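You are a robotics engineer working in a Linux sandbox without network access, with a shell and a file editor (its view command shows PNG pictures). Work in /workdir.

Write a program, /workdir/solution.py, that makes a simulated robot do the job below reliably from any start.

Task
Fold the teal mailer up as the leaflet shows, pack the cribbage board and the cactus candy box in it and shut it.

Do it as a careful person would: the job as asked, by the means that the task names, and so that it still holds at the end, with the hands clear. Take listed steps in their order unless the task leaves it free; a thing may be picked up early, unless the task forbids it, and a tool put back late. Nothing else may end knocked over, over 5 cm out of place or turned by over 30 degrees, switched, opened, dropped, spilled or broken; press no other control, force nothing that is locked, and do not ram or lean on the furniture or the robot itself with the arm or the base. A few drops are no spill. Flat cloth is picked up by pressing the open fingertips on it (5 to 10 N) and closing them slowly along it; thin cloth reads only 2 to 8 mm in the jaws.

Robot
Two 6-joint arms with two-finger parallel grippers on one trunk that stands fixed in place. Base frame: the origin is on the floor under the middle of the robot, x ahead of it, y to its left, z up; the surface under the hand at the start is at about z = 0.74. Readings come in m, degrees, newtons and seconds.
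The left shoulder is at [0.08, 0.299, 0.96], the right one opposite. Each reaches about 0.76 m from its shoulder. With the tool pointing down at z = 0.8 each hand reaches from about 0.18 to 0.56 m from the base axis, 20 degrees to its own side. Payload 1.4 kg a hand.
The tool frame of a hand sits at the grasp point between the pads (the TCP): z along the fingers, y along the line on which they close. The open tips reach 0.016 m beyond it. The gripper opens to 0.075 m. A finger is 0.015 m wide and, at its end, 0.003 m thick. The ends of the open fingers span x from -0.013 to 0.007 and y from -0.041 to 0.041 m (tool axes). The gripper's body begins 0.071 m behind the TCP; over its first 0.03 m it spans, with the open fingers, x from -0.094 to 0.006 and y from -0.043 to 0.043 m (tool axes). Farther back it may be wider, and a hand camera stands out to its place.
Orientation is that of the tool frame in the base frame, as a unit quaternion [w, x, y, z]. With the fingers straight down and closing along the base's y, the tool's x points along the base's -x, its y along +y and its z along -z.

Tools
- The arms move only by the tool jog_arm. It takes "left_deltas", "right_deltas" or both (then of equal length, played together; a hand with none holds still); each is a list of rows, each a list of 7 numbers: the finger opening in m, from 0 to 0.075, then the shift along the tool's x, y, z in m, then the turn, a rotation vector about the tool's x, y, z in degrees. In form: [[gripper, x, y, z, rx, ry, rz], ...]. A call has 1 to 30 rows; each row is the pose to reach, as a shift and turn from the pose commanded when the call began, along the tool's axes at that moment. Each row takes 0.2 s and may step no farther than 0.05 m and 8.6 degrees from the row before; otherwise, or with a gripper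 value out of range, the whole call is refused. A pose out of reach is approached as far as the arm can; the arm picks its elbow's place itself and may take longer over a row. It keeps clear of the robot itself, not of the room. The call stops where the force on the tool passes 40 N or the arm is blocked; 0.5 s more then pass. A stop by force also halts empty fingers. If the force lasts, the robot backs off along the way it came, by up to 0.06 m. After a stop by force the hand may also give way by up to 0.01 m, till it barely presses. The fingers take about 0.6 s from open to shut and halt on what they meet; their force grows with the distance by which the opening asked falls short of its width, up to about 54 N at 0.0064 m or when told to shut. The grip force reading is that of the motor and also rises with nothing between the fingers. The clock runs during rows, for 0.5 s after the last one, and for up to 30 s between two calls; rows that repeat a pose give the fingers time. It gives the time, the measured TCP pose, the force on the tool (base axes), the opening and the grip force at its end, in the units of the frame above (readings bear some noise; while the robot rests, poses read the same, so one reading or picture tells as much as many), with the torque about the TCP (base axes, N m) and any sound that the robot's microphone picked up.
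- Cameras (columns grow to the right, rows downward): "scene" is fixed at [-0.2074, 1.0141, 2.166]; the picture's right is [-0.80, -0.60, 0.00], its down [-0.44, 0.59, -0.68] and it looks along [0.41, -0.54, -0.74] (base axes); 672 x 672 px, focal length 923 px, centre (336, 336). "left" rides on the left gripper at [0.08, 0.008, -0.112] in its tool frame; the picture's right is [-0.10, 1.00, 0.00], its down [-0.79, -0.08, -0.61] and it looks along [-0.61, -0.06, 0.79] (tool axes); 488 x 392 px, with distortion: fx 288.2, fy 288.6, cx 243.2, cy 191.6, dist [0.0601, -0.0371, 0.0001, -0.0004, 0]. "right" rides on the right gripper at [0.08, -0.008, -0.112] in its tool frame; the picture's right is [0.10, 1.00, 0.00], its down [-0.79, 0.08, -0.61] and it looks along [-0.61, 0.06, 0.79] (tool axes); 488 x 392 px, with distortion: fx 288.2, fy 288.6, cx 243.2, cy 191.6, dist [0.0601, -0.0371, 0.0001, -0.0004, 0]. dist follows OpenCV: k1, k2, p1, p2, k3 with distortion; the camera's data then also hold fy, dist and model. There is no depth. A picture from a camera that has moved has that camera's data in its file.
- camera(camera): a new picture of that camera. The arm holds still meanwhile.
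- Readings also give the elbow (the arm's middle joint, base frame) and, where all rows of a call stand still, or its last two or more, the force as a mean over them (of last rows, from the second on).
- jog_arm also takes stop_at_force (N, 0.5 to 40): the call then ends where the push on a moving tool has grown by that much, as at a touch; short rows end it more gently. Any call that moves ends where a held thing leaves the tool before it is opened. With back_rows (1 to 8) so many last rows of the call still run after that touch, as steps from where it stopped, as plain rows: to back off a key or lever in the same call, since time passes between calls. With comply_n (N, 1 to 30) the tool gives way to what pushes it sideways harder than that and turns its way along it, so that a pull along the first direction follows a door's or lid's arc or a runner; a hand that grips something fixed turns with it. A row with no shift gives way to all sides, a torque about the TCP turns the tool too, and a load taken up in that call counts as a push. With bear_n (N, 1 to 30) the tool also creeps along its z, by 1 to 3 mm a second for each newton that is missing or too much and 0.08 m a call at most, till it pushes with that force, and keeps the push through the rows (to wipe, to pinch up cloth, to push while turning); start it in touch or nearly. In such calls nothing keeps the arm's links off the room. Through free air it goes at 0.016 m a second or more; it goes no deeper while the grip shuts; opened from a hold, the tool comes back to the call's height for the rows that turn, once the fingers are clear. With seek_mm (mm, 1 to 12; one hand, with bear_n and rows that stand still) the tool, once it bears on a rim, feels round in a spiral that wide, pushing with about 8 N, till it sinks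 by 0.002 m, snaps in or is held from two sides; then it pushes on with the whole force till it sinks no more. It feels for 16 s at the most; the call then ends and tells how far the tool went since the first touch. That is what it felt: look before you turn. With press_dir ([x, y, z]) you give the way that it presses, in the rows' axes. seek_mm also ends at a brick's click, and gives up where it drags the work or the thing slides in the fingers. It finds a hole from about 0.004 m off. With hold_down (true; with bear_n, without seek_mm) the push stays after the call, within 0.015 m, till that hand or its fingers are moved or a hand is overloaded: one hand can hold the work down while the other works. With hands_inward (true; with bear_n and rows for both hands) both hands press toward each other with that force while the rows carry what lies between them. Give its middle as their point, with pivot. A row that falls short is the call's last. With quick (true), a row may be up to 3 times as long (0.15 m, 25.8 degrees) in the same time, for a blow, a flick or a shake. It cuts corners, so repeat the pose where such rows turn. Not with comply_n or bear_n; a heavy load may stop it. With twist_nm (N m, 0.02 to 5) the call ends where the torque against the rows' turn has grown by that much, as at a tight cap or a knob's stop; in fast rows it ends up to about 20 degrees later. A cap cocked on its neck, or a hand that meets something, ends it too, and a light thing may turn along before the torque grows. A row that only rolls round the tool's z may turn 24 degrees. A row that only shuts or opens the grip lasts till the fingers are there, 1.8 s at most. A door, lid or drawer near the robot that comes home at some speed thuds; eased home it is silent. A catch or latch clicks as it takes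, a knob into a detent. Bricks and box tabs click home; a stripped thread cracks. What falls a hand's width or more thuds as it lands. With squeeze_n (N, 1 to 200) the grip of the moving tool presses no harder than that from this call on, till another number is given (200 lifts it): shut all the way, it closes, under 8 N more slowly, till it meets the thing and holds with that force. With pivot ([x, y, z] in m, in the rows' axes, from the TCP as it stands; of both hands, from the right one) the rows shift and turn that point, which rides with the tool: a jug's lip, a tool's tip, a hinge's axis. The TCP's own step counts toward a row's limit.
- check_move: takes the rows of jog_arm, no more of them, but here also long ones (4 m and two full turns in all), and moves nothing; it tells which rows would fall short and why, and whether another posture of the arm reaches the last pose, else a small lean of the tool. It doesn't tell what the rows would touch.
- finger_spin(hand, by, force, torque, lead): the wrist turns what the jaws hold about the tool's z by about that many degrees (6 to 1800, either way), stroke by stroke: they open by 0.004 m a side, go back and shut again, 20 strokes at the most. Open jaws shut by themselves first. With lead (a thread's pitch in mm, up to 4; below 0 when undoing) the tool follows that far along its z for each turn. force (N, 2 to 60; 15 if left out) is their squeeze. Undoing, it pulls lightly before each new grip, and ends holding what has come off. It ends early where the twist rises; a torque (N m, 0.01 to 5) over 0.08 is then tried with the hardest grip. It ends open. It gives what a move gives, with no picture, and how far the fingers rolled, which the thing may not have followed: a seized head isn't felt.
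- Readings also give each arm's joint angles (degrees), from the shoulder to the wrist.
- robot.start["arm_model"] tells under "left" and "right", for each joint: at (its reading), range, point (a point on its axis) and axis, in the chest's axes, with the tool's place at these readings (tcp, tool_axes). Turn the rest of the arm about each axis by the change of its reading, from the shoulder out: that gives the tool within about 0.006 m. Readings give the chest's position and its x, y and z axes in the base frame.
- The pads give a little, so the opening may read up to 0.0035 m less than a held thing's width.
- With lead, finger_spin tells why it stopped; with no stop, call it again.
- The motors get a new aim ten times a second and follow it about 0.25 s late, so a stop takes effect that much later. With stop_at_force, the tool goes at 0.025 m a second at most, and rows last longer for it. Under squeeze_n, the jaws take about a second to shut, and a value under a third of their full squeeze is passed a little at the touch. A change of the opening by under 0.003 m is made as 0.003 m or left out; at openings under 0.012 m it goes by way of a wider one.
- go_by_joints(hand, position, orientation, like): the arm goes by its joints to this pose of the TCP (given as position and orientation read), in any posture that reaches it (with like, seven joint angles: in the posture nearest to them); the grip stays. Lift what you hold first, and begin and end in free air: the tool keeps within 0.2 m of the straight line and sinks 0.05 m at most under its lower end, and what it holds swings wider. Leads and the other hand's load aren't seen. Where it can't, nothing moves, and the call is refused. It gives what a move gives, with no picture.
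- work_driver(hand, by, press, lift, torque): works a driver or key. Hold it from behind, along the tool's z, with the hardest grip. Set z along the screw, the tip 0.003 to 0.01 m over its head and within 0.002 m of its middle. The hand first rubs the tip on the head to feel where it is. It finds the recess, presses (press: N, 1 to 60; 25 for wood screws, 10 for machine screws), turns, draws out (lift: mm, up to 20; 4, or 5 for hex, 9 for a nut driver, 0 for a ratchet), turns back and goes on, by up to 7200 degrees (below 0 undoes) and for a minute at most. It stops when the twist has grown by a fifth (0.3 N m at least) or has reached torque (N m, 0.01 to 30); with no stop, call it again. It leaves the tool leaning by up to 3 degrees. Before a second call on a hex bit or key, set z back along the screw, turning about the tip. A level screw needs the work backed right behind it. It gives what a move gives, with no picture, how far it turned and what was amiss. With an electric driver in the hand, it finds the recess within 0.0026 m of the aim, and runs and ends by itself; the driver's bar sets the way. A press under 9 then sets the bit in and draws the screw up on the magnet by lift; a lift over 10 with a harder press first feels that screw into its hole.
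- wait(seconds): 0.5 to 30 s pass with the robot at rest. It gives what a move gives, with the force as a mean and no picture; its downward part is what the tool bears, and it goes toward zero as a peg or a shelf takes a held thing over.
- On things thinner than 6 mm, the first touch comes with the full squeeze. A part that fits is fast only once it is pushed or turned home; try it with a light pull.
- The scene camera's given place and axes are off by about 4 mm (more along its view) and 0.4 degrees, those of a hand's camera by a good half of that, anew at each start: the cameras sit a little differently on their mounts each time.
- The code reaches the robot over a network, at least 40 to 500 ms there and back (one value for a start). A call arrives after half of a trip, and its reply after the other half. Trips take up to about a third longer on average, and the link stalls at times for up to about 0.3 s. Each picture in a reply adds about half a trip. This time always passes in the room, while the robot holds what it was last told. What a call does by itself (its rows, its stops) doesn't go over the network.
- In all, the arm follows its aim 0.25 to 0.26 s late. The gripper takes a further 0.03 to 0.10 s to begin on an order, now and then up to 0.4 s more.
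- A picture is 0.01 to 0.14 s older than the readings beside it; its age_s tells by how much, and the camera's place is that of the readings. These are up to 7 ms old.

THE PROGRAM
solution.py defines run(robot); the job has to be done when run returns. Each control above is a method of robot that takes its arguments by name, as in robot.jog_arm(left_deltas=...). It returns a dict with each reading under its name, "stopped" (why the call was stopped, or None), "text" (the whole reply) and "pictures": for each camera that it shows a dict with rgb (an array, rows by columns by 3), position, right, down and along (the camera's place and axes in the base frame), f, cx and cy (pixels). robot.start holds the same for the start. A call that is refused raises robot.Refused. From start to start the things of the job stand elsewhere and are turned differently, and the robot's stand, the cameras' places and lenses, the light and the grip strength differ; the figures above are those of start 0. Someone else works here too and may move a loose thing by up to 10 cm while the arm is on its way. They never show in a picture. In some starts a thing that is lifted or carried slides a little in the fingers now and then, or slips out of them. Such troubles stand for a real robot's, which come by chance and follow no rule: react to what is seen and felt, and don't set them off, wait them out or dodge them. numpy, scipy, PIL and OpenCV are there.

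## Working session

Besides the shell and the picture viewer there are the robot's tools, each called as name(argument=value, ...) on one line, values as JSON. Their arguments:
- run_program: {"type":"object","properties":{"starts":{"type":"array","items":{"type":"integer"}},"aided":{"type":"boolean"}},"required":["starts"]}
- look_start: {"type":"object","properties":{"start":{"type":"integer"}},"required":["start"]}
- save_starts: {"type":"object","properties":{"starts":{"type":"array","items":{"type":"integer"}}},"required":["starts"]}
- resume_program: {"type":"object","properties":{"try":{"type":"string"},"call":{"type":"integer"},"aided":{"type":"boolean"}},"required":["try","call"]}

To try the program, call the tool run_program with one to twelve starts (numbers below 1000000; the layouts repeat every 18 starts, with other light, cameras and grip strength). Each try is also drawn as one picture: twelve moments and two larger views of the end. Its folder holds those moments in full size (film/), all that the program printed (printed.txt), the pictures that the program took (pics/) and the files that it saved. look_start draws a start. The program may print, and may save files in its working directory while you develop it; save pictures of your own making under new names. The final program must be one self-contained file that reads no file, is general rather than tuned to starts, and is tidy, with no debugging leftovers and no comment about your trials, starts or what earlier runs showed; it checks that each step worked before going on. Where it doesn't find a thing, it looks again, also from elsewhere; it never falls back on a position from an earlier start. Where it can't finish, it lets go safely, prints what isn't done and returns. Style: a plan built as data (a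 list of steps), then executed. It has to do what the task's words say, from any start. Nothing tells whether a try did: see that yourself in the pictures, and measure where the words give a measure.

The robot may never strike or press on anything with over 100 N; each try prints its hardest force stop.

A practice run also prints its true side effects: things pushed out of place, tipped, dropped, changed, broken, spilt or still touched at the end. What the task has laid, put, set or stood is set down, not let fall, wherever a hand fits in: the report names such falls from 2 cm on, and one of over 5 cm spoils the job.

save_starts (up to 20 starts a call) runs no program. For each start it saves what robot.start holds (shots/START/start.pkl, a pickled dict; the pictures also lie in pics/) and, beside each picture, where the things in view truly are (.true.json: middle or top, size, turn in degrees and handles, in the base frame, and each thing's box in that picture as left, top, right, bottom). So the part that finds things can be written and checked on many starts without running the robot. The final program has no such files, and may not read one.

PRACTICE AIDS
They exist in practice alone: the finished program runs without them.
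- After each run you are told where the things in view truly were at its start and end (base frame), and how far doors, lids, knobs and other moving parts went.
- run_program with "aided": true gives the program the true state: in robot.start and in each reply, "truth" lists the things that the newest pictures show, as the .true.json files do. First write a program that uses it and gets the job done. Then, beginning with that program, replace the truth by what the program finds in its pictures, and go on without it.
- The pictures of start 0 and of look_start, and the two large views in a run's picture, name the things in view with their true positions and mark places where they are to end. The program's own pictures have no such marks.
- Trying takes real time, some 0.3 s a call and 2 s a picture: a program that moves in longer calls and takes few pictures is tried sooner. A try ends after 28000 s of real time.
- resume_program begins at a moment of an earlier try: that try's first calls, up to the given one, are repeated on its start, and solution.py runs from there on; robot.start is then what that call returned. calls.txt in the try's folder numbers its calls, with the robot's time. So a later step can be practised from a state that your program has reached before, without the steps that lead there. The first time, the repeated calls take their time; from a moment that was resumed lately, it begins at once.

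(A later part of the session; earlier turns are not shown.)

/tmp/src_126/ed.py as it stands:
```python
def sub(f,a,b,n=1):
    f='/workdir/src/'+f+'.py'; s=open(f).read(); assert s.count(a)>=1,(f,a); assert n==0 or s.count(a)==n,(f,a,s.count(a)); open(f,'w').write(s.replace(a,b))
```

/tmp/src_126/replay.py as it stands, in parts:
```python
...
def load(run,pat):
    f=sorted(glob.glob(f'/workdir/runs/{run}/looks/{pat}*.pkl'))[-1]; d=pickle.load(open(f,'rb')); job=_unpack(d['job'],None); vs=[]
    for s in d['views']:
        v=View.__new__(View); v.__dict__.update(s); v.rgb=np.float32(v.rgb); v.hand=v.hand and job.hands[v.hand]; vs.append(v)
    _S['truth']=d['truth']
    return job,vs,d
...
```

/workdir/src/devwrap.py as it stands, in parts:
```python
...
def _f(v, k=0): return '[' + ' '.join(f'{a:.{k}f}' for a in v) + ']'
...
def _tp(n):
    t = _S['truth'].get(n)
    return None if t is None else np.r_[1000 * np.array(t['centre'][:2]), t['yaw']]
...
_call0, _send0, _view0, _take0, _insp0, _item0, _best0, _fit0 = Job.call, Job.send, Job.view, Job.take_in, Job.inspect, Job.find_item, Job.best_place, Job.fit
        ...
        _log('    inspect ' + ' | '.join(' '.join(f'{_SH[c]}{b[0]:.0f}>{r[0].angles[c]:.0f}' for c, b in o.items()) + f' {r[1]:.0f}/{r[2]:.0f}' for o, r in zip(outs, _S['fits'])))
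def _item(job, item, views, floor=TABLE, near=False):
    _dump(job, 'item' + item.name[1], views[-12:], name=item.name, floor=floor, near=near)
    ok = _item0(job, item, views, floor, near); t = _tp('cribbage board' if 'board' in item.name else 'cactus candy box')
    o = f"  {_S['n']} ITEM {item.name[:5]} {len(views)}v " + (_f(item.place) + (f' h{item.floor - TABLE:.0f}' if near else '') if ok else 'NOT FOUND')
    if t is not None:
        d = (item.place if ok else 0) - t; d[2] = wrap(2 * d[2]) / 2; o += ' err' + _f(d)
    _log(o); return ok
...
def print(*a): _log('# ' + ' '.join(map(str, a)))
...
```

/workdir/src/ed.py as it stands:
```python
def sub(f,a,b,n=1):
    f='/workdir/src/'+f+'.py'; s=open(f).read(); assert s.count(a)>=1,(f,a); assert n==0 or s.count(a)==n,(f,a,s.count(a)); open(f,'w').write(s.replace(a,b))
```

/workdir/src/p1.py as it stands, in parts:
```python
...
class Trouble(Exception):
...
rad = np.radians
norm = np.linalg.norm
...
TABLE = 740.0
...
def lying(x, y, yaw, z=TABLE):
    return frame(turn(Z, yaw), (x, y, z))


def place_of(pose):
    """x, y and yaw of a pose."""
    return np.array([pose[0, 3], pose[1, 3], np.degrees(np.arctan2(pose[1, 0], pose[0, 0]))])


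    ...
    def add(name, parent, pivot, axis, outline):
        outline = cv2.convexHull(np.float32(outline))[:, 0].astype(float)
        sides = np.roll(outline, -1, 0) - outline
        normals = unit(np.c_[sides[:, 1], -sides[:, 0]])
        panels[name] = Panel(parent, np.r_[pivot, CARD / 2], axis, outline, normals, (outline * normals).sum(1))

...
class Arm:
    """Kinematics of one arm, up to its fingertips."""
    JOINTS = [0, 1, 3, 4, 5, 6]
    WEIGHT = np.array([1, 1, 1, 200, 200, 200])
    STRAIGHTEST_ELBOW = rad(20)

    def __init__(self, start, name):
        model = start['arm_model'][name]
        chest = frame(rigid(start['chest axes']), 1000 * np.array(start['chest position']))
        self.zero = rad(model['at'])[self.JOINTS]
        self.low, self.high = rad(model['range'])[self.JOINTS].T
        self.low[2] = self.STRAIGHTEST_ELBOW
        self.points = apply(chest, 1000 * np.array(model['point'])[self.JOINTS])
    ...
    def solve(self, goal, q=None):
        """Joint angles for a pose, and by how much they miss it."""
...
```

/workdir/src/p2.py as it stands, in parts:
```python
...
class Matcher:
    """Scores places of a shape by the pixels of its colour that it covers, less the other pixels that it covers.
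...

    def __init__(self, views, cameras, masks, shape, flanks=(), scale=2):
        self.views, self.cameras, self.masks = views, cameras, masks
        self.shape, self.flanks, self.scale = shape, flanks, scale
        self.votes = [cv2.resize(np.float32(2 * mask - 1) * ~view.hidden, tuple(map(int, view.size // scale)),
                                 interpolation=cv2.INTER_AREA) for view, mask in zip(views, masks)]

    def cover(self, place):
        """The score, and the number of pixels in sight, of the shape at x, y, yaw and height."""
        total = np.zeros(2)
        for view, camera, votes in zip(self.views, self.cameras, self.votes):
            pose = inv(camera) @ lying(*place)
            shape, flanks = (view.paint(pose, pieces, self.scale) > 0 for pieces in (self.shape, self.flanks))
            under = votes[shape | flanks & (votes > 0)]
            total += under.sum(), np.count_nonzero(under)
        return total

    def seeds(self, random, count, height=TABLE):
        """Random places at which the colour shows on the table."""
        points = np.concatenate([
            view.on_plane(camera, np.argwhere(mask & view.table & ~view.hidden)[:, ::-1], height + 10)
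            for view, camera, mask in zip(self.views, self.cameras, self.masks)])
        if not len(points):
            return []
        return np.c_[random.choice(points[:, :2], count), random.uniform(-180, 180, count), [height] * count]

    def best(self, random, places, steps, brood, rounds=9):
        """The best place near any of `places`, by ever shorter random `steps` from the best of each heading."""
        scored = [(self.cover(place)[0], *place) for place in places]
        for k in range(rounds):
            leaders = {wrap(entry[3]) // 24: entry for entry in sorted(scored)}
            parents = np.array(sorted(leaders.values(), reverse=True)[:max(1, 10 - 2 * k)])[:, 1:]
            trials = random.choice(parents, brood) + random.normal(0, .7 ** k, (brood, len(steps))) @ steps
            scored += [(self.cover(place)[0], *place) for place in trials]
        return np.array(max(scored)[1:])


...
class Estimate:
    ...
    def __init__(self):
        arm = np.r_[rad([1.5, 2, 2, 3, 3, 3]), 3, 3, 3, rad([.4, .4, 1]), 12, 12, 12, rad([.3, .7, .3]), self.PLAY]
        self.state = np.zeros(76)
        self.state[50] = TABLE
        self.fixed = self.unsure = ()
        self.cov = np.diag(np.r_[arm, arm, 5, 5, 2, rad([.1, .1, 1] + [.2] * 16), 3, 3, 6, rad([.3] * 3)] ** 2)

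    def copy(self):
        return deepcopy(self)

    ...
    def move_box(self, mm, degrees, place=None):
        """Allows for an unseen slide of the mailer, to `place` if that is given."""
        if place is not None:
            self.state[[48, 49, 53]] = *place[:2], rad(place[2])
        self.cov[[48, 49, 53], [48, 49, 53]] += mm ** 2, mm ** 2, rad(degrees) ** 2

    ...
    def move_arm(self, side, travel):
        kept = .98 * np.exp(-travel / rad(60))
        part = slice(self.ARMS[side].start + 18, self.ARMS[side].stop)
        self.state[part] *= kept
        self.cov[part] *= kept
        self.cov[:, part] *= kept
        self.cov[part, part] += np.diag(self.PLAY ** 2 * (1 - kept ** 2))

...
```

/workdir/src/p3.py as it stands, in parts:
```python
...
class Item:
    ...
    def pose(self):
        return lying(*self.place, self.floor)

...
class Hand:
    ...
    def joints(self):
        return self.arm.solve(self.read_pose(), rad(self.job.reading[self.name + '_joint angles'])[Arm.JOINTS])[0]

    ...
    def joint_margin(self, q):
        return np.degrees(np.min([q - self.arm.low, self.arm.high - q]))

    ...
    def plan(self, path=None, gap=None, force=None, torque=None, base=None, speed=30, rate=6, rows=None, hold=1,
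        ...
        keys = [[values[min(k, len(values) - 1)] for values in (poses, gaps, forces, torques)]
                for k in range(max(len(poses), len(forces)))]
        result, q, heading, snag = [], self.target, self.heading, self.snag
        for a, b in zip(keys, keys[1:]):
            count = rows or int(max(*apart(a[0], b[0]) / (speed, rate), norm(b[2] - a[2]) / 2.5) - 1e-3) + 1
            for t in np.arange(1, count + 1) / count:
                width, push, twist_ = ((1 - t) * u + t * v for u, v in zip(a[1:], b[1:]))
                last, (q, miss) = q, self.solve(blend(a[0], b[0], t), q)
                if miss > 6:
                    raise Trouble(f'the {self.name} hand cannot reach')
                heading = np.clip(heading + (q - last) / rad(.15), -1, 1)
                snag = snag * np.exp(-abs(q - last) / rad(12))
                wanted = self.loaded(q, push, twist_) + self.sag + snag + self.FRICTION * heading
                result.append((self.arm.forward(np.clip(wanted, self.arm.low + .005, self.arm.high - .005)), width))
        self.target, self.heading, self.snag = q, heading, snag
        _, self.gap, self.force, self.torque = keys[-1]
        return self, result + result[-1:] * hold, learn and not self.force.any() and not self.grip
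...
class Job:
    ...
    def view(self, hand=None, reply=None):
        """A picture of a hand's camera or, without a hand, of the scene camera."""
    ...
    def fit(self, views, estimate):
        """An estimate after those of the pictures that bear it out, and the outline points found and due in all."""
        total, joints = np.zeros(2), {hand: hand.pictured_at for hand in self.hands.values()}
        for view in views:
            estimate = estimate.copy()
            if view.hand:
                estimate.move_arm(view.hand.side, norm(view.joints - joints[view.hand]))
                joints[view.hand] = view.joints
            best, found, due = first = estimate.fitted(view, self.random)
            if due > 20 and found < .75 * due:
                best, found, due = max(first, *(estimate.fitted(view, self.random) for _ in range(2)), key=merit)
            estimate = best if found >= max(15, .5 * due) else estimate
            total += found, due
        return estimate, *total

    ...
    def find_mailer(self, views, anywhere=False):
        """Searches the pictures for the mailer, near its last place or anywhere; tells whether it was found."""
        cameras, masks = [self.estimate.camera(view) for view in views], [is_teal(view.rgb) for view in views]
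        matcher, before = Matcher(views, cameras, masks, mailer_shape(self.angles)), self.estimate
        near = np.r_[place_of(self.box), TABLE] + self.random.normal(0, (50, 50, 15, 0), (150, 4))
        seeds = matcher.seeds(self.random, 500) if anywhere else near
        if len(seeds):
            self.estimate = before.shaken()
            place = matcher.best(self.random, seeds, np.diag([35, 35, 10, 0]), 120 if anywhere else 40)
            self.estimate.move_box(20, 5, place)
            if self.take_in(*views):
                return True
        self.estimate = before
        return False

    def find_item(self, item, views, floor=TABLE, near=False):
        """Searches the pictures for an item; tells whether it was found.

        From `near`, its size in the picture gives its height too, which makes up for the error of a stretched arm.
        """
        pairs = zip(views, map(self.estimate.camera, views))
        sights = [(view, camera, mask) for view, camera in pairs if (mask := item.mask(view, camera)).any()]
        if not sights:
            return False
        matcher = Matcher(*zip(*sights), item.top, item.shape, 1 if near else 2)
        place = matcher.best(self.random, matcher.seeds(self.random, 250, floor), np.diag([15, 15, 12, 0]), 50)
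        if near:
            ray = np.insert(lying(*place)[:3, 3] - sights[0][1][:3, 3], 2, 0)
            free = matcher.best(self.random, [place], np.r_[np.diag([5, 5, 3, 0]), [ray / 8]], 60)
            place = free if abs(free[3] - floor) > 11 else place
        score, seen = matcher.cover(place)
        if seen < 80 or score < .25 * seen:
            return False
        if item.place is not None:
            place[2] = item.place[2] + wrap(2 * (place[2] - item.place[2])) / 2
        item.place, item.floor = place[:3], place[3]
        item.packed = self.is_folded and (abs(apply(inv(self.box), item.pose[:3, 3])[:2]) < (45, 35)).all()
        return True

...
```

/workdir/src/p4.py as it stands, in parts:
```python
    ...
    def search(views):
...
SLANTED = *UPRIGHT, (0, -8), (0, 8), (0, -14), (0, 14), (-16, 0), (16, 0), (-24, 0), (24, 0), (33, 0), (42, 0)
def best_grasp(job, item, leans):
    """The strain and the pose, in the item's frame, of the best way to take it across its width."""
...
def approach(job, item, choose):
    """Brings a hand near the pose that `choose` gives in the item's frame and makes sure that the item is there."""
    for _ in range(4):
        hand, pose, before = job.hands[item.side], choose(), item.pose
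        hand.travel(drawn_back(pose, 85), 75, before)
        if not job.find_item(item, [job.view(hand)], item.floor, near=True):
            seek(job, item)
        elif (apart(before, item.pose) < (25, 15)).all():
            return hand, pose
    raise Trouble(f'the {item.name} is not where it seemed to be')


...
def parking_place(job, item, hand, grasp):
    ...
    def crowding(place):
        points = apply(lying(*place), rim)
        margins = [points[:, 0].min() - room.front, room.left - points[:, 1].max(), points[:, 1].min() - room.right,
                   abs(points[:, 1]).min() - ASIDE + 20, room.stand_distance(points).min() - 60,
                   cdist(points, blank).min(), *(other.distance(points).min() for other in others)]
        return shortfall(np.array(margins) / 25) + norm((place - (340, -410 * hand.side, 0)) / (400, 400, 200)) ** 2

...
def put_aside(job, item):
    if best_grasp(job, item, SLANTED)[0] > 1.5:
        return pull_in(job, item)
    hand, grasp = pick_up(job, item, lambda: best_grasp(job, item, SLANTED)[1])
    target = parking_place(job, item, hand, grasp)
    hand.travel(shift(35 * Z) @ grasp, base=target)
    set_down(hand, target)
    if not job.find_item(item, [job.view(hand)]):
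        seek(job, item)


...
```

```bash
cd /workdir && cp -r src /tmp/src_132 && cat > /tmp/ed1.py <<'EOF'
exec(open('/workdir/src/ed.py').read())
# revert the height fit
sub('p2',"flanks=(), scale=2):","flanks=(), height=TABLE, scale=2):")
sub('p2',"self.shape, self.flanks, self.scale = shape, flanks, scale","self.shape, self.flanks, self.height, self.scale = shape, flanks, height, scale")
sub('p2',"of the shape at x, y, yaw and height.","of the shape at x, y, yaw.")
sub('p2',"lying(*place)\n","lying(*place, self.height)\n")
sub('p2',"def seeds(self, random, count, height=TABLE):","def seeds(self, random, count):")
sub('p2',"[:, ::-1], height + 10)","[:, ::-1], self.height + 10)")
sub('p2',"""        if not len(points):
            return []
        return np.c_[random.choice(points[:, :2], count), random.uniform(-180, 180, count), [height] * count]
""","""        return np.c_[random.choice(points[:, :2], count), random.uniform(-180, 180, count)] if len(points) else []
""")
sub('p2',"places, steps, brood","places, spread, brood")
sub('p2',"by ever shorter random `steps` from","by ever finer random search from")
sub('p2',"random.normal(0, .7 ** k, (brood, len(steps))) @ steps","random.normal(0, spread, (brood, 3)) * .7 ** k")
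sub('p3',"near = np.r_[place_of(self.box), TABLE] + self.random.normal(0, (50, 50, 15, 0), (150, 4))","near = place_of(self.box) + self.random.normal(0, (50, 50, 15), (150, 3))")
sub('p3',"""            place = matcher.best(self.random, seeds, np.diag([35, 35, 10, 0]), 120 if anywhere else 40)
            self.estimate.move_box(20, 5, place)
""","""            self.estimate.move_box(20, 5, matcher.best(self.random, seeds, (35, 35, 10), 120 if anywhere else 40))
""")
sub('p3','''    def find_item(self, item, views, floor=TABLE, near=False):
        """Searches the pictures for an item; tells whether it was found.

        From `near`, its size in the picture gives its height too, which makes up for the error of a stretched arm.
        """
''','''    def find_item(self, item, views, floor=TABLE):
        """Searches the pictures for an item; tells whether it was found."""
''')
sub('p3',"""        matcher = Matcher(*zip(*sights), item.top, item.shape, 1 if near else 2)
        place = matcher.best(self.random, matcher.seeds(self.random, 250, floor), np.diag([15, 15, 12, 0]), 50)
        if near:
            ray = np.insert(lying(*place)[:3, 3] - sights[0][1][:3, 3], 2, 0)
            free = matcher.best(self.random, [place], np.r_[np.diag([5, 5, 3, 0]), [ray / 8]], 60)
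            place = free if abs(free[3] - floor) > 11 else place
""","""        matcher = Matcher(*zip(*sights), item.top, item.shape, floor)
        place = matcher.best(self.random, matcher.seeds(self.random, 250), (15, 15, 12), 50)
""")
sub('p3',"item.place, item.floor = place[:3], place[3]","item.place, item.floor = place, floor")
sub('p4',", item.floor, near=True):",", item.floor):")
sub('devwrap',"def _item(job, item, views, floor=TABLE, near=False):","def _item(job, item, views, floor=TABLE):")
sub('devwrap',", floor=floor, near=near)",", floor=floor)")
sub('devwrap',"_item0(job, item, views, floor, near)","_item0(job, item, views, floor)")
sub('devwrap',""" + (f' h{item.floor - TABLE:.0f}' if near else '')""","")
# calibration
sub('p2',"        self.fixed = self.unsure = ()\n","        self.fixed = self.unsure = ()\n        self.calibrated = {None}\n")
sub('p3','''        """An estimate after those of the pictures that bear it out, and the outline points found and due in all."""
''','''        """An estimate after those of the pictures that bear it out, and the outline points found and due in all.

        An arm's first picture has to show much of the mailer, since a small part would fit in many ways.
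        """
''')
sub('p3',"""            estimate = estimate.copy()
            if view.hand:
                estimate.move_arm(view.hand.side, norm(view.joints - joints[view.hand]))
""","""            estimate, side = estimate.copy(), view.hand and view.hand.side
            if side:
                estimate.move_arm(side, norm(view.joints - joints[view.hand]))
""")
sub('p3',"""            estimate = best if found >= max(15, .5 * due) else estimate
""","""            if found >= max(15 if side in estimate.calibrated else 60, .5 * due):
                estimate = best
                estimate.calibrated.add(side)
""")
# reach
sub('p1',"STRAIGHTEST_ELBOW = rad(20)","STRAIGHTEST_ELBOW = rad(15)")
sub('p3',"return np.degrees(np.min([q - self.arm.low, self.arm.high - q]))","return np.degrees(min(*q - self.arm.low, *self.arm.high - q, (q[2] - rad(24)) / 2))")
sub('p3',"                if miss > 6:","                if miss > 15:")
sub('p4',"if best_grasp(job, item, SLANTED)[0] > 1.5:","if best_grasp(job, item, SLANTED)[0] > 1.2:")
EOF
python3 /tmp/ed1.py && cat > /tmp/s2.py <<'EOF'
exec(open('/workdir/src/replay.py').read())
np.set_printoptions(precision=1,suppress=True,linewidth=200)
seen={}
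for f in sorted(glob.glob('/workdir/runs/1[123]*/looks/017_itemr.pkl')):
    run=f.split('/')[3]; st=int(run.split('start')[1]); seen[st]=run
for st,run in sorted(seen.items(),key=lambda a:a[0]%18):
    job,vs,d=load(run,'017_itemr'); o=''
    for it,n in zip(job.items.values(),('cribbage board','cactus candy box')):
        it.place=_tp(n)
        s,p=best_grasp(job,it,SLANTED); h=job.hands[it.side]; q=h.solve(it.pose@p)[0]
        o+=f' | {_f(it.place)} {s:.2f} lean {np.degrees(np.arccos(-p[2,2])):.0f} q2={np.degrees(q[2]):.0f}'
    print(st%18,st,o)
EOF
python3 /tmp/s2.py
```

```text
0 18  | [697 409 -89] 146.43 lean 14 q2=7 | [480 -247 151] 0.00 lean 0 q2=78
0 36  | [697 408 -89] 171.42 lean 14 q2=7 | [480 -247 151] 0.00 lean 0 q2=80
0 54  | [697 408 -89] 177.20 lean 14 q2=7 | [480 -247 151] 0.00 lean 0 q2=80
1 19  | [611 167 176] 0.16 lean 24 q2=51 | [410 -442 29] 0.00 lean 0 q2=94
1 37  | [611 167 176] 0.16 lean 24 q2=54 | [410 -442 29] 0.00 lean 0 q2=94
1 55  | [611 167 176] 0.16 lean 24 q2=55 | [410 -442 29] 0.00 lean 0 q2=95
2 20  | [412 395 127] 0.00 lean 0 q2=102 | [369 -272 -40] 0.00 lean 0 q2=114
2 56  | [412 395 127] 0.00 lean 0 q2=103 | [370 -272 -40] 0.00 lean 0 q2=115
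3 21  | [514 361 -156] 0.00 lean 0 q2=67 | [280 -259 154] 0.02 lean 8 q2=129
3 57  | [514 361 -156] 0.00 lean 0 q2=65 | [280 -259 154] 0.01 lean 0 q2=137
4 4  | [380 414 -111] 0.00 lean 0 q2=111 | [400 -275 27] 0.00 lean 0 q2=102
4 22  | [380 414 -112] 0.00 lean 0 q2=108 | [400 -275 27] 0.00 lean 0 q2=103
4 58  | [380 414 -111] 0.00 lean 0 q2=109 | [400 -275 27] 0.00 lean 0 q2=103
5 23  | [334 357 -169] 0.00 lean 0 q2=120 | [335 -272 -49] 0.00 lean 0 q2=124
5 41  | [334 357 -169] 0.00 lean 0 q2=119 | [335 -272 -49] 0.00 lean 0 q2=123
5 59  | [334 357 -169] 0.00 lean 0 q2=120 | [335 -272 -49] 0.00 lean 0 q2=123
6 6  | [591 437 -14] 0.07 lean 16 q2=45 | [406 -287 176] 0.00 lean 0 q2=100
6 24  | [591 437 -14] 0.07 lean 16 q2=45 | [407 -287 177] 0.00 lean 0 q2=102
6 60  | [591 437 -14] 0.07 lean 16 q2=45 | [407 -287 177] 0.00 lean 0 q2=101
7 7  | [625 330 -161] 0.16 lean 24 q2=54 | [344 -185 25] 0.00 lean 0 q2=109
7 25  | [625 331 -161] 0.16 lean 24 q2=47 | [344 -185 25] 0.00 lean 0 q2=108
7 61  | [625 330 -161] 0.16 lean 24 q2=54 | [344 -185 25] 0.00 lean 0 q2=110
8 8  | [526 346 -117] 0.00 lean 0 q2=58 | [349 -303 143] 0.00 lean 0 q2=123
8 26  | [526 346 -117] 0.00 lean 0 q2=55 | [349 -303 143] 0.00 lean 0 q2=122
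8 62  | [526 346 -117] 0.00 lean 0 q2=56 | [349 -303 143] 0.00 lean 0 q2=122
9 9  | [681 124 -23] 0.36 lean 33 q2=35 | [466 -387 4] 0.00 lean 0 q2=79
9 27  | [681 124 -23] 0.49 lean 42 q2=64 | [466 -387 4] 0.00 lean 0 q2=79
9 45  | [681 124 -23] 0.49 lean 42 q2=65 | [466 -387 4] 0.00 lean 0 q2=76
9 63  | [681 124 -23] 0.30 lean 33 q2=44 | [466 -387 4] 0.00 lean 0 q2=83
10 10  | [316 357 -155] 0.00 lean 0 q2=126 | [323 -207 82] 0.00 lean 0 q2=130
10 28  | [316 357 -155] 0.00 lean 0 q2=128 | [323 -207 82] 0.00 lean 0 q2=131
10 64  | [316 357 -155] 0.00 lean 0 q2=126 | [323 -207 82] 0.00 lean 0 q2=130
10 100  | [316 357 -155] 0.00 lean 0 q2=126 | [323 -207 82] 0.00 lean 0 q2=130
11 11  | [529 264 51] 0.01 lean 0 q2=50 | [230 -163 91] 0.00 lean 0 q2=141
11 29  | [529 264 51] 0.00 lean 0 q2=54 | [230 -162 91] 0.00 lean 0 q2=142
11 47  | [529 264 51] 0.00 lean 0 q2=52 | [230 -162 91] 0.00 lean 0 q2=142
11 65  | [529 264 51] 0.00 lean 0 q2=51 | [230 -163 91] 0.00 lean 0 q2=141
12 12  | [516 422 -146] 0.00 lean 0 q2=50 | [325 -238 148] 0.00 lean 0 q2=129
12 30  | [516 422 -146] 0.02 lean 8 q2=67 | [325 -238 148] 0.00 lean 0 q2=126
13 13  | [692 246 -132] 31.99 lean 33 q2=6 | [417 -363 53] 0.00 lean 0 q2=112
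13 31  | [692 246 -132] 67.02 lean 16 q2=4 | [417 -363 53] 0.00 lean 0 q2=101
13 103  | [692 246 -132] 28.08 lean 42 q2=20 | [417 -363 53] 0.00 lean 0 q2=116
14 14  | [648 306 -80] 0.58 lean 14 q2=31 | [542 -253 -55] 0.00 lean 0 q2=79
14 32  | [648 306 -80] 0.81 lean 14 q2=28 | [542 -252 -55] 0.00 lean 0 q2=79
14 104  | [648 306 -80] 0.32 lean 14 q2=37 | [542 -252 -55] 0.00 lean 0 q2=77
15 15  | [577 157 6] 0.07 lean 16 q2=48 | [355 -304 2] 0.00 lean 0 q2=118
15 33  | [577 157 6] 0.07 lean 16 q2=49 | [355 -304 2] 0.00 lean 0 q2=119
16 16  | [344 276 8] 0.00 lean 0 q2=118 | [390 -255 54] 0.00 lean 0 q2=109
16 34  | [344 276 8] 0.00 lean 0 q2=120 | [390 -255 54] 0.00 lean 0 q2=111
17 17  | [471 434 82] 0.00 lean 0 q2=95 | [382 -203 111] 0.00 lean 0 q2=117
17 35  | [471 434 82] 0.00 lean 0 q2=90 | [382 -203 111] 0.00 lean 0 q2=115
```

```bash
cd /workdir && python3 - <<'EOF'
exec(open('/workdir/src/ed.py').read())
sub('p4',"if best_grasp(job, item, SLANTED)[0] > 1.2:","if best_grasp(job, item, SLANTED)[0] > .7:")
EOF
W=200 ./lg 132_start104 483 582; echo; W=200 ./lg 132_start100 430 502
```

```text
483 rest |r[256 -143 190] e[1 0 -1] F[-1 1 -1] 
== roll the right side wall over | call 483 t=520 real=400 cpu=67 chk=45 | box[367 -28 -76] err[-2 -13 0] fr=88 ba=69 rbe=87
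  place [350 20 -90] usual (350, 20, -90) strain 0.00
485 carry |l[-38 -53 2] e[0 5 0] F[-1 0 0] g2.3/55 
487 carry |l[-100 -51 2] e[2 0 1] F[1 1 1] g2.3/55 M[345 28 -92 0] 
488 LOOK l 84/94 l[-1 4 -1] box[345 17 -92] err[0 -11 0] fr=89 ba=69 rfe=92 rbe=87
490 let_go |l[-38 -53 1] e[1 0 1] F[1 1 -1] g2.3/55 
492 let_go |l[-38 -54 2] e[1 0 1] F[1 0 0] g30.3/0 fr=83
494 let_go |l[-76 -52 59] e[1 2 -1] F[0 0 0] g30.3/0 
495 LOOK l 119/136 l[1 0 0] box[344 18 -92] err[0 -10 0] fr=83 ba=69 rfe=92 rbe=87
497 rest |l[-290 -70 155] e[0 0 0] F[0 0 -1] g30.3/0 
499 take_hold |l[-142 86 90] e[-1 1 2] F[0 0 1] g30.3/0 
500 LOOK l 83/86 l[-3 2 -1] box[343 17 -92] err[-1 -11 0] fr=83 ba=69 rfe=92 rbe=87
502 take_hold |l[-133 80 74] e[1 0 -2] F[0 3 0] g30.3/0 
504 take_hold |l[-110 63 42] e[-1 2 5] F[-1 1 0] g30.3/0 
506 take_hold |l[-109 61 42] e[0 0 5] F[-1 0 0] g2.0/56 ba=75
  place [375 50 -90] usual (375, 50, -90) strain 0.00
508 carry |l[-40 52 4] e[0 1 4] F[-1 1 4] g1.9/56 
510 carry |l[-67 73 5] e[9 -9 5] F[1 1 4] g2.0/55 M[373 44 -84 2] ba=88 lbe=-6
511 LOOK l 59/64 l[-8 11 1] box[376 36 -84] err[3 -8 0] fr=83 ba=90 lbe=-1(-6) lo=0 rfe=92 rbe=87
513 station |l[-41 45 6] e[7 -10 4] F[0 0 8] g2.0/55 
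515 raise_flat_side |r[248 -8 62] e[0 0 0] F[-1 0 0] 
516 LOOK r 124/215 r[11 5 -1] box[372 44 -84] err[-2 -1 0] fr=82 ba=85(88) lbe=-1(-6) lo=0 rbe=87 rw=3
518 raise_flat_side |l[-35 55 21] e[6 -4 14] F[0 0 5] g2.0/55 |r[235 -9 22] e[-1 -1 0] F[0 0 0] M[386 45 -79 10] lbe=-10 lo=3 lt=6
520 raise_flat_side |r[197 -10 5] e[2 -2 -1] F[1 0 0] 
522 raise_flat_side |l[-36 55 6] e[5 -4 5] F[1 -3 7] g2.0/55 M[386 45 -80 5] lt=1 ro=11 rt=7 ri=6
524 raise_flat_side |r[83 -2 106] e[5 0 -1] F[1 1 0] M[376 49 -86 3] lbe=-3 rbe=92 rt=11 ri=9
526 raise_flat_side |l[-36 54 6] e[5 -5 4] F[1 1 6] g2.0/55 M[370 54 -90 3] lbe=1 rt=8
527 LOOK r 91/131 r[1 15 -1] box[365 45 -90] err[-5 -9 0] fr=82 ba=88 lbe=-3(1) lo=0(3) rbe=87(90) ro=88(90) rt=9 ri=11(7) rw=3
529 raise_flat_side |r[68 1 112] e[-3 4 8] F[1 1 1] g49.8/0 M[364 58 -94 3] lbe=4 rt=15 ri=12
531 raise_flat_side |r[44 2 78] e[-3 4 5] F[1 0 2] g49.9/0 rt=72
532 LOOK r 99/151 r[1 8 1] box[361 47 -93] err[-3 -11 1] fr=83 ba=89 lbe=1(5) lo=0(3) rfe=88(92) rbe=87(90) ro=88 rt=53(72) ri=34(12) rw=3
534 roll_side |r[47 7 59] e[7 14 6] F[5 0 4] g50.3/3 rt=88 ri=26 rw=8
536 roll_side |r[60 15 41] e[20 20 8] F[7 0 6] g50.6/4 M[370 58 -91 2] lbe=1 ri=59 rw=16
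538 roll_side |r[52 15 30] e[13 17 10] F[4 -1 5] g50.3/3 M[385 52 -82 1] lbe=-7 ri=52 rw=56
540 roll_side |r[86 12 31] e[12 15 11] F[3 -1 3] g32.8/4 ri=67 rw=59
541 LOOK r BAD 0/42 r[0 0 0] box[361 47 -93] err[-24 -7 -11] fr=83 ba=89 lbe=1(-7) rfe=88(92) rbe=87(90) rt=85(89) ri=68 rw=3(59)
543 LOOK rls 186/275 l[0 0 0] r[0 1 -2] box[384 44 -82] err[-1 -10 0] fr=82 ba=89 li=2 fl=-2 lbe=-1(-7) rfe=86(92) rbe=87(90) ro=87(90) rt=73(89) ri=68 rw=3(59)
  ! {'stopped': 'stopped in row 17 (right hand): the held thing left the tool; the commanded pose is now the measured one', 'stopped in row 17 (right hand)': 'the held thing left the tool; the command
547 roll_side |r[92 9 30] e[11 12 10] F[5 -2 8] g16.6/7 M[406 55 -72 1] lbe=-15 rt=69 ri=109 rw=62
549 rock_side |r[93 9 30] e[8 12 10] F[6 -3 8] g14.8/18 
551 rock_side |r[88 8 32] e[4 11 12] F[8 -4 8] g12.1/23 M[407 58 -74 3] ba=91 rt=62 ri=118 rw=65
553 rock_side |r[87 8 29] e[3 11 17] F[10 -9 12] g12.5/25 
555 rock_side |r[88 7 28] e[4 10 8] F[9 -6 11] g12.7/55 M[410 60 -73 0] rt=69 ri=111
557 rock_side |r[88 6 28] e[4 9 8] F[8 -5 9] g12.8/28 
559 rock_side |r[88 7 27] e[3 10 15] F[8 -5 14] g12.2/20 rw=36
561 rock_side |r[83 3 25] e[-1 6 5] F[4 -1 6] g11.8/3 M[411 63 -77 0] lbe=-10 ri=108
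563 rock_side |r[83 2 25] e[-1 5 5] F[5 -2 8] g10.4/6 
565 rock_side |r[83 3 22] e[-2 6 10] F[5 -2 12] g10.5/7 
567 rock_side |r[82 -2 14] e[-2 1 -6] F[2 0 4] g12.9/1 M[405 61 -80 0] 
  ! {'stopped': 'stopped in row 4 (right hand): the held thing left the tool; the commanded pose is now the measured one', 'stopped in row 4 (right hand)': 'the held thing left the tool; the commanded
571 rock_side |r[83 -3 14] e[-1 0 -6] F[3 -1 4] g9.5/10 lbe=-7 ri=112
573 rock_side |r[83 -5 13] e[-1 -2 1] F[3 -2 7] g9.2/8 
575 rock_side |r[79 -7 7] e[-6 -4 -5] F[0 0 2] g26.2/0 M[401 61 -82 0] fr=80 rt=64 ri=103 rw=30
577 rock_side |r[79 -33 107] e[-5 -9 -14] F[-1 1 0] g26.2/0 ro=87 rt=62 ri=77
580 LOOK rls 302/394 l[3 -14 0] r[1 -15 0] box[398 48 -82] err[-1 -12 0] fr=78 ba=91 lbe=-6 rfe=68(89) rbe=87(90) ro=88 rt=72(62) ri=105(76) rw=3(30)
  inspect ro90>88 rt75>72 ri105>105 300/395 | ro52>57 rt50>55 ri62>69 269/436 | ro20>21 rt3>3 ri3>3 264/466
582 rest |r[333 -158 187] e[-7 -1 -3] F[0 1 0] g26.2/0 rt=58 ri=71
== press the right tab home | call 582 t=624 real=509 cpu=83 chk=62 | box[398 48 -82] err[-1 -11 0] fr=78 ba=91 lbe=-6 rfe=68(89) rbe=87(90) ro=88 rt=72(58) ri=105(71) rw=3(30)

430 rest |r[289 -91 191] e[1 1 1] F[0 1 0] 
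== roll the right side wall over | call 430 t=516 real=395 cpu=60 chk=52 | box[379 -21 -90] err[0 4 0] fr=88 ba=68 rfe=97 
  place [350 20 -90] usual (350, 20, -90) strain 0.00
432 carry |l[-40 -51 2] e[-1 5 -1] F[0 0 4] g2.2/51 
434 carry |l[-80 -85 2] e[1 1 0] F[1 1 0] g2.2/51 M[343 13 -91 0] 
435 LOOK l 75/99 l[-2 4 -1] box[345 17 -91] err[2 4 0] fr=89 ba=68 rfe=97 
437 let_go |l[-41 -52 1] e[0 1 0] F[0 0 0] g2.2/52 
439 let_go |l[-41 -51 2] e[0 1 0] F[1 0 -1] g30.2/0 fr=83
441 let_go |l[-79 -52 61] e[0 1 0] F[0 0 -1] g30.2/0 
442 LOOK l 117/145 l[2 -1 0] box[346 18 -91] err[3 5 0] fr=82 ba=68 lbe=4(1) rfe=98 
444 rest |l[-290 -68 155] e[0 0 1] F[0 0 0] g30.2/0 
446 take_hold |l[-142 86 88] e[-1 0 0] F[0 -1 1] g30.2/0 
447 LOOK l 90/92 l[-2 3 -2] box[345 17 -91] err[2 4 0] fr=82 ba=68 rfe=97 rbe=88
449 take_hold |l[-134 80 73] e[0 -2 -3] F[-1 2 0] g30.2/0 
451 take_hold |l[-109 65 42] e[0 3 5] F[0 0 1] g30.2/0 
453 take_hold |l[-108 63 40] e[1 2 3] F[-1 0 2] g1.9/51 ba=74
  place [371 52 -91] usual (375, 50, -90) strain 0.00
455 carry |l[-39 54 3] e[1 3 3] F[-2 1 4] g1.9/51 
457 carry |l[-69 71 4] e[6 -7 4] F[1 1 2] g1.9/51 M[367 33 -85 2] ba=87 lbe=-6
458 LOOK l 58/65 l[-5 12 1] box[373 41 -84] err[6 8 1] fr=82 ba=90(87) lbe=1(-6) rfe=97 rbe=88
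460 station |l[-41 47 3] e[4 -8 2] F[2 0 5] g1.9/52 
462 raise_flat_side |r[248 -7 61] e[0 1 -2] F[-2 -1 -1] 
463 LOOK r 148/246 r[7 8 -3] box[369 43 -85] err[2 9 0] fr=82 ba=86 lbe=2(-6) rfe=97 rbe=88
465 raise_flat_side |l[-42 55 18] e[4 -2 11] F[0 -1 3] g1.9/51 |r[235 -10 21] e[-1 -2 -1] F[0 0 -1] M[380 33 -81 9] lbe=-10 lo=3 lt=5
467 raise_flat_side |r[196 -7 7] e[1 1 0] F[2 1 0] 
469 raise_flat_side |l[-41 53 4] e[3 -3 3] F[-2 0 7] g1.9/51 M[378 34 -82 4] lt=1 ro=11 rt=7 ri=6
471 raise_flat_side |r[81 -3 104] e[2 -2 -3] F[2 1 1] M[362 42 -91 3] lbe=1 rbe=92 
473 raise_flat_side |l[-43 53 4] e[2 -3 2] F[0 0 5] g1.9/51 
474 LOOK r 92/140 r[3 19 -2] box[359 48 -92] err[-2 5 1] fr=82 ba=86 rfe=97 rbe=88(92) rt=11(8) ri=3(6)
476 raise_flat_side |r[69 2 110] e[-2 5 6] F[1 1 1] g49.9/0 M[355 48 -96 2] lbe=5 rt=13 ri=12
478 raise_flat_side |r[45 3 76] e[-2 6 4] F[2 1 2] g50.2/1 rt=70
479 LOOK r 103/150 r[3 12 2] box[351 52 -96] err[-4 4 1] fr=82 ba=90 fl=-4(0) lbe=1(6) rfe=97 rbe=88(92) rt=68(71) ri=15
481 roll_side |r[39 2 59] e[-1 8 6] F[2 1 3] g50.1/0 M[351 51 -99 2] lbe=8 rt=87 ri=18
483 roll_side |r[38 -1 35] e[-1 4 2] F[1 1 1] g50.1/0 ri=43
485 roll_side |r[39 -1 22] e[1 2 2] F[2 -1 3] g49.9/0 ri=52
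487 roll_side |r[74 0 22] e[1 3 2] F[0 2 2] g32.3/1 rfe=92 ri=66
488 LOOK r BAD 18/55 r[0 0 0] box[351 52 -96] err[0 1 3] fr=82 ba=90 fl=-4(0) lbe=1(8) rfe=97(92) rbe=88 rt=85(90) ri=68
490 LOOK rls 190/267 l[2 -3 0] r[0 3 1] box[352 58 -99] err[1 7 0] fr=83 ba=88 fl=-2 lbe=1(8) rfe=97(92) rbe=88 ro=88 rt=85(90) ri=68
  ! {'stopped': 'stopped in row 6 (right hand): the held thing left the tool; the commanded pose is now the measured one', 'stopped in row 6 (right hand)': 'the held thing left the tool; the commanded
494 roll_side |r[85 -1 22] e[3 2 2] F[-1 -1 -1] g18.4/0 rt=77 ri=102
496 rock_side |r[87 -3 20] e[3 0 0] F[0 0 1] g13.4/0 
498 rock_side |r[88 -4 19] e[4 -1 -1] F[2 1 1] g9.4/3 
  CHECK right hand would fall short: row 6, 7 (row 6: the arm would meet the robot's body; short by 0.002 m and 4.0 degrees; another posture of the arm reaches the last pose)
499 rock_side |r[88 -4 19] e[0 0 0] F[2 1 1] g9.4/3 
TROUBLE the arm would meet the robot's body
#   the arm would meet the robot's body
  CHECK right hand would fall short: row 1 (row 1: the arm would meet the robot's body; short by 0.003 m and 1.0 degrees; no clear posture reaches the last pose from here; it does with the tool turned
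500 clear_hands |r[88 -4 19] e[0 0 0] F[2 1 1] g9.4/3 
#   the arm would meet the robot's body
  CHECK right hand would fall short: row 1 (row 1: the arm would meet the robot's body; short by 0.003 m and 1.0 degrees; no clear posture reaches the last pose from here; it does with the tool turned
501 clear_hands |r[88 -4 19] e[0 0 0] F[2 1 1] g9.4/3 
#   the arm would meet the robot's body
  CHECK right hand would fall short: row 1 (row 1: the arm would meet the robot's body; short by 0.003 m and 1.0 degrees; no clear posture reaches the last pose from here; it does with the tool turned
502 clear_hands |r[88 -4 19] e[0 0 0] F[2 1 1] g9.4/3 
#   the arm would meet the robot's body
== work the right tab into its slot | call 502 t=587 real=460 cpu=70 chk=63 | box[352 58 -99] err[0 6 0] fr=83 ba=88 fl=-2 lbe=1(8) rfe=97(90) rbe=88 ro=88 rt=85(79) ri=68(102)
  place [377 49 -91] usual (375, 50, -90) strain 0.00
```

```bash
cd /workdir && cat > /tmp/s3.py <<'EOF'
import glob,re,sys
for d in sorted(glob.glob('/workdir/runs/1[2-9][0-9]_*')):
    if int(d.split('/')[-1][:3])<int(sys.argv[1]): continue
    try: L=open(d+'/log.txt').read().splitlines()
    except: continue
    i=[k for k,l in enumerate(L) if l.startswith('== roll the right')]
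    if not i: continue
    j=next((k for k in range(i[0]+1,len(L)) if L[k].startswith('==')),len(L)); S=L[i[0]:j]
    th=[k for k,l in enumerate(S) if 'take_hold' in l]
    if not th: continue
    S=S[th[-1]:]
    e=lambda l:re.search(r' e(\[[^]]*\])',l).group(1)
    M=[re.search(r' M\[([^]]*)\]',l).group(1).split() for l in S if ' M[' in l]
    lbe=[int(m.group(1)) for l in S if 'LOOK' not in l and (m:=re.search(r' lbe=(-?\d+)',l))]
    rs=[e(l) for l in S if ' roll_side' in l][:3]
    lk=[re.search(r' r(\[[^]]*\])',l).group(1) for l in S if 'LOOK r ' in l][:3]
    rw=[m.group(1) for l in S if 'LOOK' not in l and (m:=re.search(r' rw=(-?\d+)',l))]
    print(d.split('/')[-1][:12],'grip',e(S[0]),'carry',e(S[2]),'yaw/tilt',' '.join(f'{m[2]}/{m[3]}' for m in M[:8]),'| looks',' '.join(lk),'| e',' '.join(rs),'rw',rw[:2])
EOF
python3 /tmp/s3.py 123
```

```text
123_start32 grip [2 1 2] carry [2 1 2] yaw/tilt -85/2 -83/9 -83/2 -88/2 -91/1 -93/1 -94/0 | looks [3 5 -5] [3 6 2] [2 8 0] | e [-2 6 5] [-2 3 4] [-2 1 3] rw []
123_start33 grip [2 -2 -0] carry [1 -1 -1] yaw/tilt -85/1 -82/8 -82/1 -89/1 -93/1 -95/1 -96/0 | looks [2 6 -4] [4 8 0] [1 12 1] | e [-2 9 6] [-2 5 5] [-2 3 3] rw []
123_start34 grip [-0 -0 1] carry [-1 -0 -0] yaw/tilt -91/1 -86/1 -83/9 -83/1 -86/1 -92/1 -94/1 -94/0 | looks [1 7 -4] [2 -2 2] [2 15 0] | e [-4 7 7] [-3 5 5] [-5 2 3] rw []
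123_start35 grip [0 -1 0] carry [0 -0 -1] yaw/tilt -86/1 -83/9 -83/1 -89/1 -93/1 -96/1 -97/0 | looks [2 5 -5] [2 5 0] [2 11 1] | e [-2 8 6] [-1 5 3] [-1 3 2] rw []
123_start36 grip [1 1 1] carry [1 2 1] yaw/tilt -92/0 -85/1 -82/8 -82/1 -89/1 -93/1 -95/0 | looks [2 7 -5] [4 5 0] [1 11 1] | e [-1 8 6] [-1 5 4] [0 2 3] rw []
123_start41 grip [-0 -3 -2] carry [-0 -3 -2] yaw/tilt -90/0 -86/8 -87/1 -94/1 -98/1 -101/0 | looks [-0 6 -1] [5 8 -0] [2 10 1] | e [-1 9 5] [-2 5 2] [-1 2 2] rw []
123_start45 grip [1 -1 2] carry [1 -1 2] yaw/tilt -89/0 -85/1 -80/9 -81/1 -87/1 -92/1 | looks [6 7 -3] [8 -3 0] [2 12 1] | e [9 14 4] [-0 5 2] [0 2 2] rw ['9', '-0']
123_start47 grip [1 -0 1] carry [1 -0 1] yaw/tilt -85/1 -83/8 -83/1 -90/1 -93/1 -95/0 | looks [2 7 -4] [3 9 0] [1 8 3] | e [-2 9 5] [-1 5 3] [-0 3 3] rw []
125_start54 grip [1 -2 -3] carry [0 -1 -4] yaw/tilt -87/0 -86/8 -86/0 -92/0 -97/0 -99/0 | looks [1 8 0] [6 11 -1] [2 14 1] | e [-2 6 6] [-1 2 2] [-1 1 2] rw []
125_start55 grip [-0 -1 1] carry [-0 -0 1] yaw/tilt -86/1 -83/9 -83/1 -89/1 -93/1 | looks [-0 8 -4] [5 4 0] [2 11 2] | e [-1 8 5] [-1 5 4] [1 2 2] rw []
125_start56 grip [2 -0 2] carry [1 -0 2] yaw/tilt -85/1 -82/8 -82/1 -89/1 -93/1 -94/0 -95/0 | looks [3 9 -4] [3 7 2] [1 9 0] | e [-2 8 6] [-2 5 3] [-1 2 3] rw []
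125_start57 grip [0 2 1] carry [1 2 1] yaw/tilt -91/0 -85/1 -82/8 -82/1 -88/1 -94/1 -96/0 | looks [-1 7 -0] [6 3 1] [3 13 1] | e [-2 9 8] [-2 5 5] [-2 3 5] rw []
125_start58 grip [1 -0 -0] carry [1 -0 -0] yaw/tilt -86/1 -83/8 -83/1 -88/1 -92/1 -95/1 -96/0 | looks [0 7 -2] [4 1 0] [1 12 1] | e [-3 7 6] [-4 5 5] [-4 3 3] rw []
125_start59 grip [1 -4 -3] carry [1 -4 -3] yaw/tilt -89/0 -90/0 -87/8 -87/0 -92/0 -97/0 | looks [-1 6 -1] [6 2 -0] [2 12 1] | e [-1 7 4] [-1 3 2] [0 1 2] rw []
125_start60 grip [1 1 1] carry [1 1 0] yaw/tilt -85/2 -82/9 -82/2 -90/2 -93/2 -95/1 | looks [4 4 -4] [4 10 2] [2 10 1] | e [-1 10 7] [-1 6 4] [-0 3 3] rw []
125_start61 grip [2 -0 0] carry [1 -0 0] yaw/tilt -86/1 -84/8 -84/1 -90/1 -94/1 -96/1 -94/0 | looks [2 5 -4] [4 8 2] [1 10 1] | e [-1 9 9] [-2 6 6] [-2 4 5] rw []
125_start62 grip [-0 -1 2] carry [-0 -1 2] yaw/tilt -86/1 -83/9 -83/2 -91/2 -95/2 -91/1 -83/0 -84/0 | looks [5 7 -2] [2 14 1] [2 8 2] | e [10 15 4] [18 22 9] [14 14 10] rw ['9', '20']
125_start63 grip [-0 -2 -0] carry [-0 -1 -1] yaw/tilt -86/1 -83/8 -82/1 -87/1 -93/1 | looks [-0 6 -2] [5 -2 1] [3 16 1] | e [10 16 5] [-1 3 3] [-0 0 3] rw ['10', '-0']
125_start64 grip [2 -1 2] carry [1 -0 1] yaw/tilt -86/2 -83/9 -83/1 -91/1 -95/1 -94/0 | looks [5 5 -2] [4 13 0] [2 12 0] | e [1 5 4] [1 2 1] [3 1 1] rw []
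125_start65 grip [1 -1 0] carry [1 -0 -0] yaw/tilt -85/1 -84/8 -83/1 -87/1 -92/1 -92/0 | looks [-1 5 -2] [4 3 1] [2 12 1] | e [-0 7 3] [1 4 3] [1 1 -1] rw []
127_start100 grip [1 -1 -2] carry [1 -2 -3] yaw/tilt -86/0 -85/8 -85/1 -88/1 -94/1 -92/0 -89/0 -87/0 | looks [1 6 0] [7 1 0] [2 14 1] | e [10 18 7] [11 11 4] [8 3 1] rw ['10', '26']
127_start104 grip [2 0 1] carry [2 0 1] yaw/tilt -85/1 -82/9 -82/2 -88/2 -93/1 -93/0 -90/0 | looks [1 5 -3] [3 4 1] [3 13 -0] | e [7 14 6] [0 4 1] [-1 1 2] rw ['10', '-1']
131_start100 grip [1 2 4] carry [1 3 4] yaw/tilt -85/2 -81/9 -81/2 -91/3 -97/0 -100/0 -101/0 -106/2 | looks [10 5 -2] [0 0 0] [0 0 0] | e  rw ['5', '11']
132_start100 grip [1 2 3] carry [1 3 3] yaw/tilt -85/2 -81/9 -82/4 -91/3 -96/2 -99/2 | looks [7 8 -3] [3 19 -2] [3 12 2] | e [-1 8 6] [-1 4 2] [1 2 2] rw []
132_start104 grip [0 -0 5] carry [0 1 4] yaw/tilt -84/2 -79/10 -80/5 -86/3 -90/3 -94/3 -91/2 -82/1 | looks [11 5 -1] [1 15 -1] [1 8 1] | e [7 14 6] [20 20 8] [13 17 10] rw ['8', '16']
132_start59 grip [0 0 4] carry [0 1 3] yaw/tilt -88/2 -84/9 -84/3 -92/2 -96/2 -97/1 | looks [3 7 -4] [4 12 -1] [1 8 1] | e [-2 8 5] [-2 5 4] [-1 2 3] rw []
132_start62 grip [2 -2 4] carry [2 -2 4] yaw/tilt -84/2 -81/9 -81/4 -89/3 -91/2 -95/2 -91/2 -94/2 | looks [10 8 -0] [-1 20 -1] [1 0 1] | e [-0 10 6] [-0 6 3] [1 4 3] rw []
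132_start64 grip [-0 -0 1] carry [0 -0 1] yaw/tilt -89/0 -86/1 -84/8 -84/2 -89/1 -95/1 -97/0 | looks [2 10 -3] [5 8 -1] [3 11 3] | e [-1 8 5] [-0 5 5] [-0 3 3] rw []
```

```bash
cd /workdir && sed -e "s/roll the right/roll the left/; s/ rw=/ lw=/; s/LOOK r /LOOK l /; s/ r(\\\\\[/ l(\\\\[/" /tmp/s3.py > /tmp/s3l.py && python3 - <<'EOF'
s=open('/tmp/s3l.py').read()
s=s.replace("    if not th: continue\n    S=S[th[-1]:]\n","")
open('/tmp/s3l.py','w').write(s)
EOF
sed -i "s/'grip',e(S\[0\]),'carry',e(S\[2\]),//" /tmp/s3l.py; python3 /tmp/s3l.py 123
```

```text
Traceback (most recent call last):
  File "/tmp/s3l.py", line 16, in <module>
    print(d.split('/')[-1][:12],'yaw/tilt',' '.join(f'{m[2]}/{m[3]}' for m in M[:8]),'| looks',' '.join(lk),'| e',' '.join(rs),'rw',rw[:2])
                                                                                                                                    ^^
NameError: name 'rw' is not defined. Did you mean: 're'?
```

```bash
cd /workdir && sed -i "s/^    lw=/    rw=/; s/r' rw=/r' lw=/" /tmp/s3l.py; python3 /tmp/s3l.py 123
```

```text
123_start32 yaw/tilt -93/2 -93/8 -93/1 | looks [-7 8 -2] [0 -6 1] [1 0 2] | e [1 1 1] [1 1 1] [-1 1 1] rw []
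123_start33 yaw/tilt -94/1 -94/7 -94/0 | looks [-2 6 -2] [-3 -5 1] [0 -1 1] | e [-0 2 -0] [1 2 -0] [1 1 -2] rw []
123_start34 yaw/tilt -93/1 -93/8 -94/0 | looks [-5 5 -2] [-3 -4 1] [1 1 1] | e [0 3 2] [1 3 2] [-0 2 2] rw []
123_start35 yaw/tilt -94/1 -93/7 -94/0 | looks [-5 7 -1] [-3 -4 0] [1 -0 1] | e [0 2 -1] [1 2 -0] [1 1 -1] rw []
123_start36 yaw/tilt -93/0 -93/7 -94/0 | looks [-1 6 -1] [-4 -5 1] [1 -0 1] | e [-0 3 1] [-0 3 2] [-0 2 2] rw []
123_start41 yaw/tilt -94/1 -93/7 -94/0 | looks [-2 4 -1] [-2 -3 0] [0 -0 1] | e [0 1 1] [-1 1 1] [-2 0 -2] rw []
123_start45 yaw/tilt -94/1 -94/7 -94/0 | looks [-5 6 -1] [-1 -2 1] [1 -0 1] | e [0 3 -1] [1 2 -1] [-2 1 -1] rw []
123_start47 yaw/tilt -93/1 -93/8 -93/0 | looks [-5 8 -2] [-2 -3 2] [1 -1 1] | e [1 2 1] [1 2 2] [0 2 2] rw []
125_start54 yaw/tilt -94/1 -93/7 -94/0 | looks [-3 6 -1] [-4 -3 0] [1 -0 1] | e [0 1 2] [1 2 3] [0 1 2] rw []
125_start55 yaw/tilt -94/1 -94/7 -94/0 | looks [-4 8 -2] [-3 -6 2] [1 -0 1] | e [0 1 -0] [1 2 -0] [-1 1 -1] rw []
125_start56 yaw/tilt -93/1 -93/7 -93/0 | looks [-4 8 -3] [-3 -5 1] [1 -0 1] | e [0 3 -1] [1 2 -1] [-1 1 -1] rw []
125_start57 yaw/tilt -94/0 -94/7 -94/0 | looks [-3 8 -1] [-3 -4 1] [1 0 2] | e [1 1 1] [1 1 1] [1 -1 -1] rw []
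125_start58 yaw/tilt -94/0 -94/7 -94/0 | looks [-2 6 -0] [-3 -5 1] [0 -1 1] | e [-0 1 -1] [0 1 -0] [-3 1 -0] rw []
125_start59 yaw/tilt -93/1 -93/7 -94/0 | looks [-3 5 -2] [-4 -4 2] [1 0 0] | e [0 1 -0] [1 2 1] [1 1 -2] rw []
125_start60 yaw/tilt -93/1 -93/8 -94/0 | looks [-4 6 -3] [-3 -5 1] [1 -0 1] | e [1 1 -0] [1 1 0] [-0 1 -0] rw []
125_start61 yaw/tilt -94/0 -94/7 -94/0 | looks [-1 6 -0] [-4 -4 -0] [1 0 1] | e [1 2 0] [1 2 1] [-1 2 0] rw []
125_start62 yaw/tilt -94/1 -93/7 -94/0 | looks [-3 7 -2] [-3 -6 1] [0 -0 1] | e [0 3 0] [1 3 0] [-1 2 0] rw []
125_start63 yaw/tilt -94/1 -94/7 -94/0 | looks [-5 7 -2] [-0 -4 1] [1 -0 1] | e [1 -0 -0] [1 0 -1] [-3 -1 -2] rw []
125_start64 yaw/tilt -93/1 -93/8 -94/0 | looks [-5 9 -1] [0 -5 0] [0 -1 2] | e [0 2 -1] [1 1 -1] [1 0 -3] rw []
125_start65 yaw/tilt -93/1 -93/7 -93/0 | looks [-4 6 -3] [-3 -4 2] [1 -0 1] | e [0 3 2] [0 4 4] [1 3 3] rw []
127_start100 yaw/tilt -94/1 -94/7 -94/0 | looks [-4 9 -1] [-4 -5 1] [1 -0 2] | e [1 1 -1] [1 1 -0] [-2 -0 -1] rw []
127_start104 yaw/tilt -93/1 -93/8 -93/0 | looks [-4 8 -3] [-1 -4 1] [1 -1 1] | e [-0 2 -0] [0 2 0] [-2 1 0] rw []
132_start100 yaw/tilt -94/1 -94/8 -95/0 | looks [-5 6 -1] [-3 -5 1] [1 -1 2] | e [1 -0 -0] [2 0 -1] [3 -2 -2] rw []
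132_start59 yaw/tilt -93/1 -93/7 -94/0 | looks [-3 4 -1] [-2 -2 1] [1 0 1] | e [-0 2 1] [1 3 1] [1 2 -0] rw []
132_start62 yaw/tilt -93/2 -93/8 -93/1 | looks [-6 5 -2] [-2 -6 3] [0 -1 2] | e [1 2 -0] [1 3 0] [-1 2 0] rw []
132_start64 yaw/tilt -94/1 -93/7 -94/0 | looks [-3 9 -3] [-3 -4 1] [1 -0 1] | e [1 1 -1] [1 1 -1] [-1 0 -2] rw []
```

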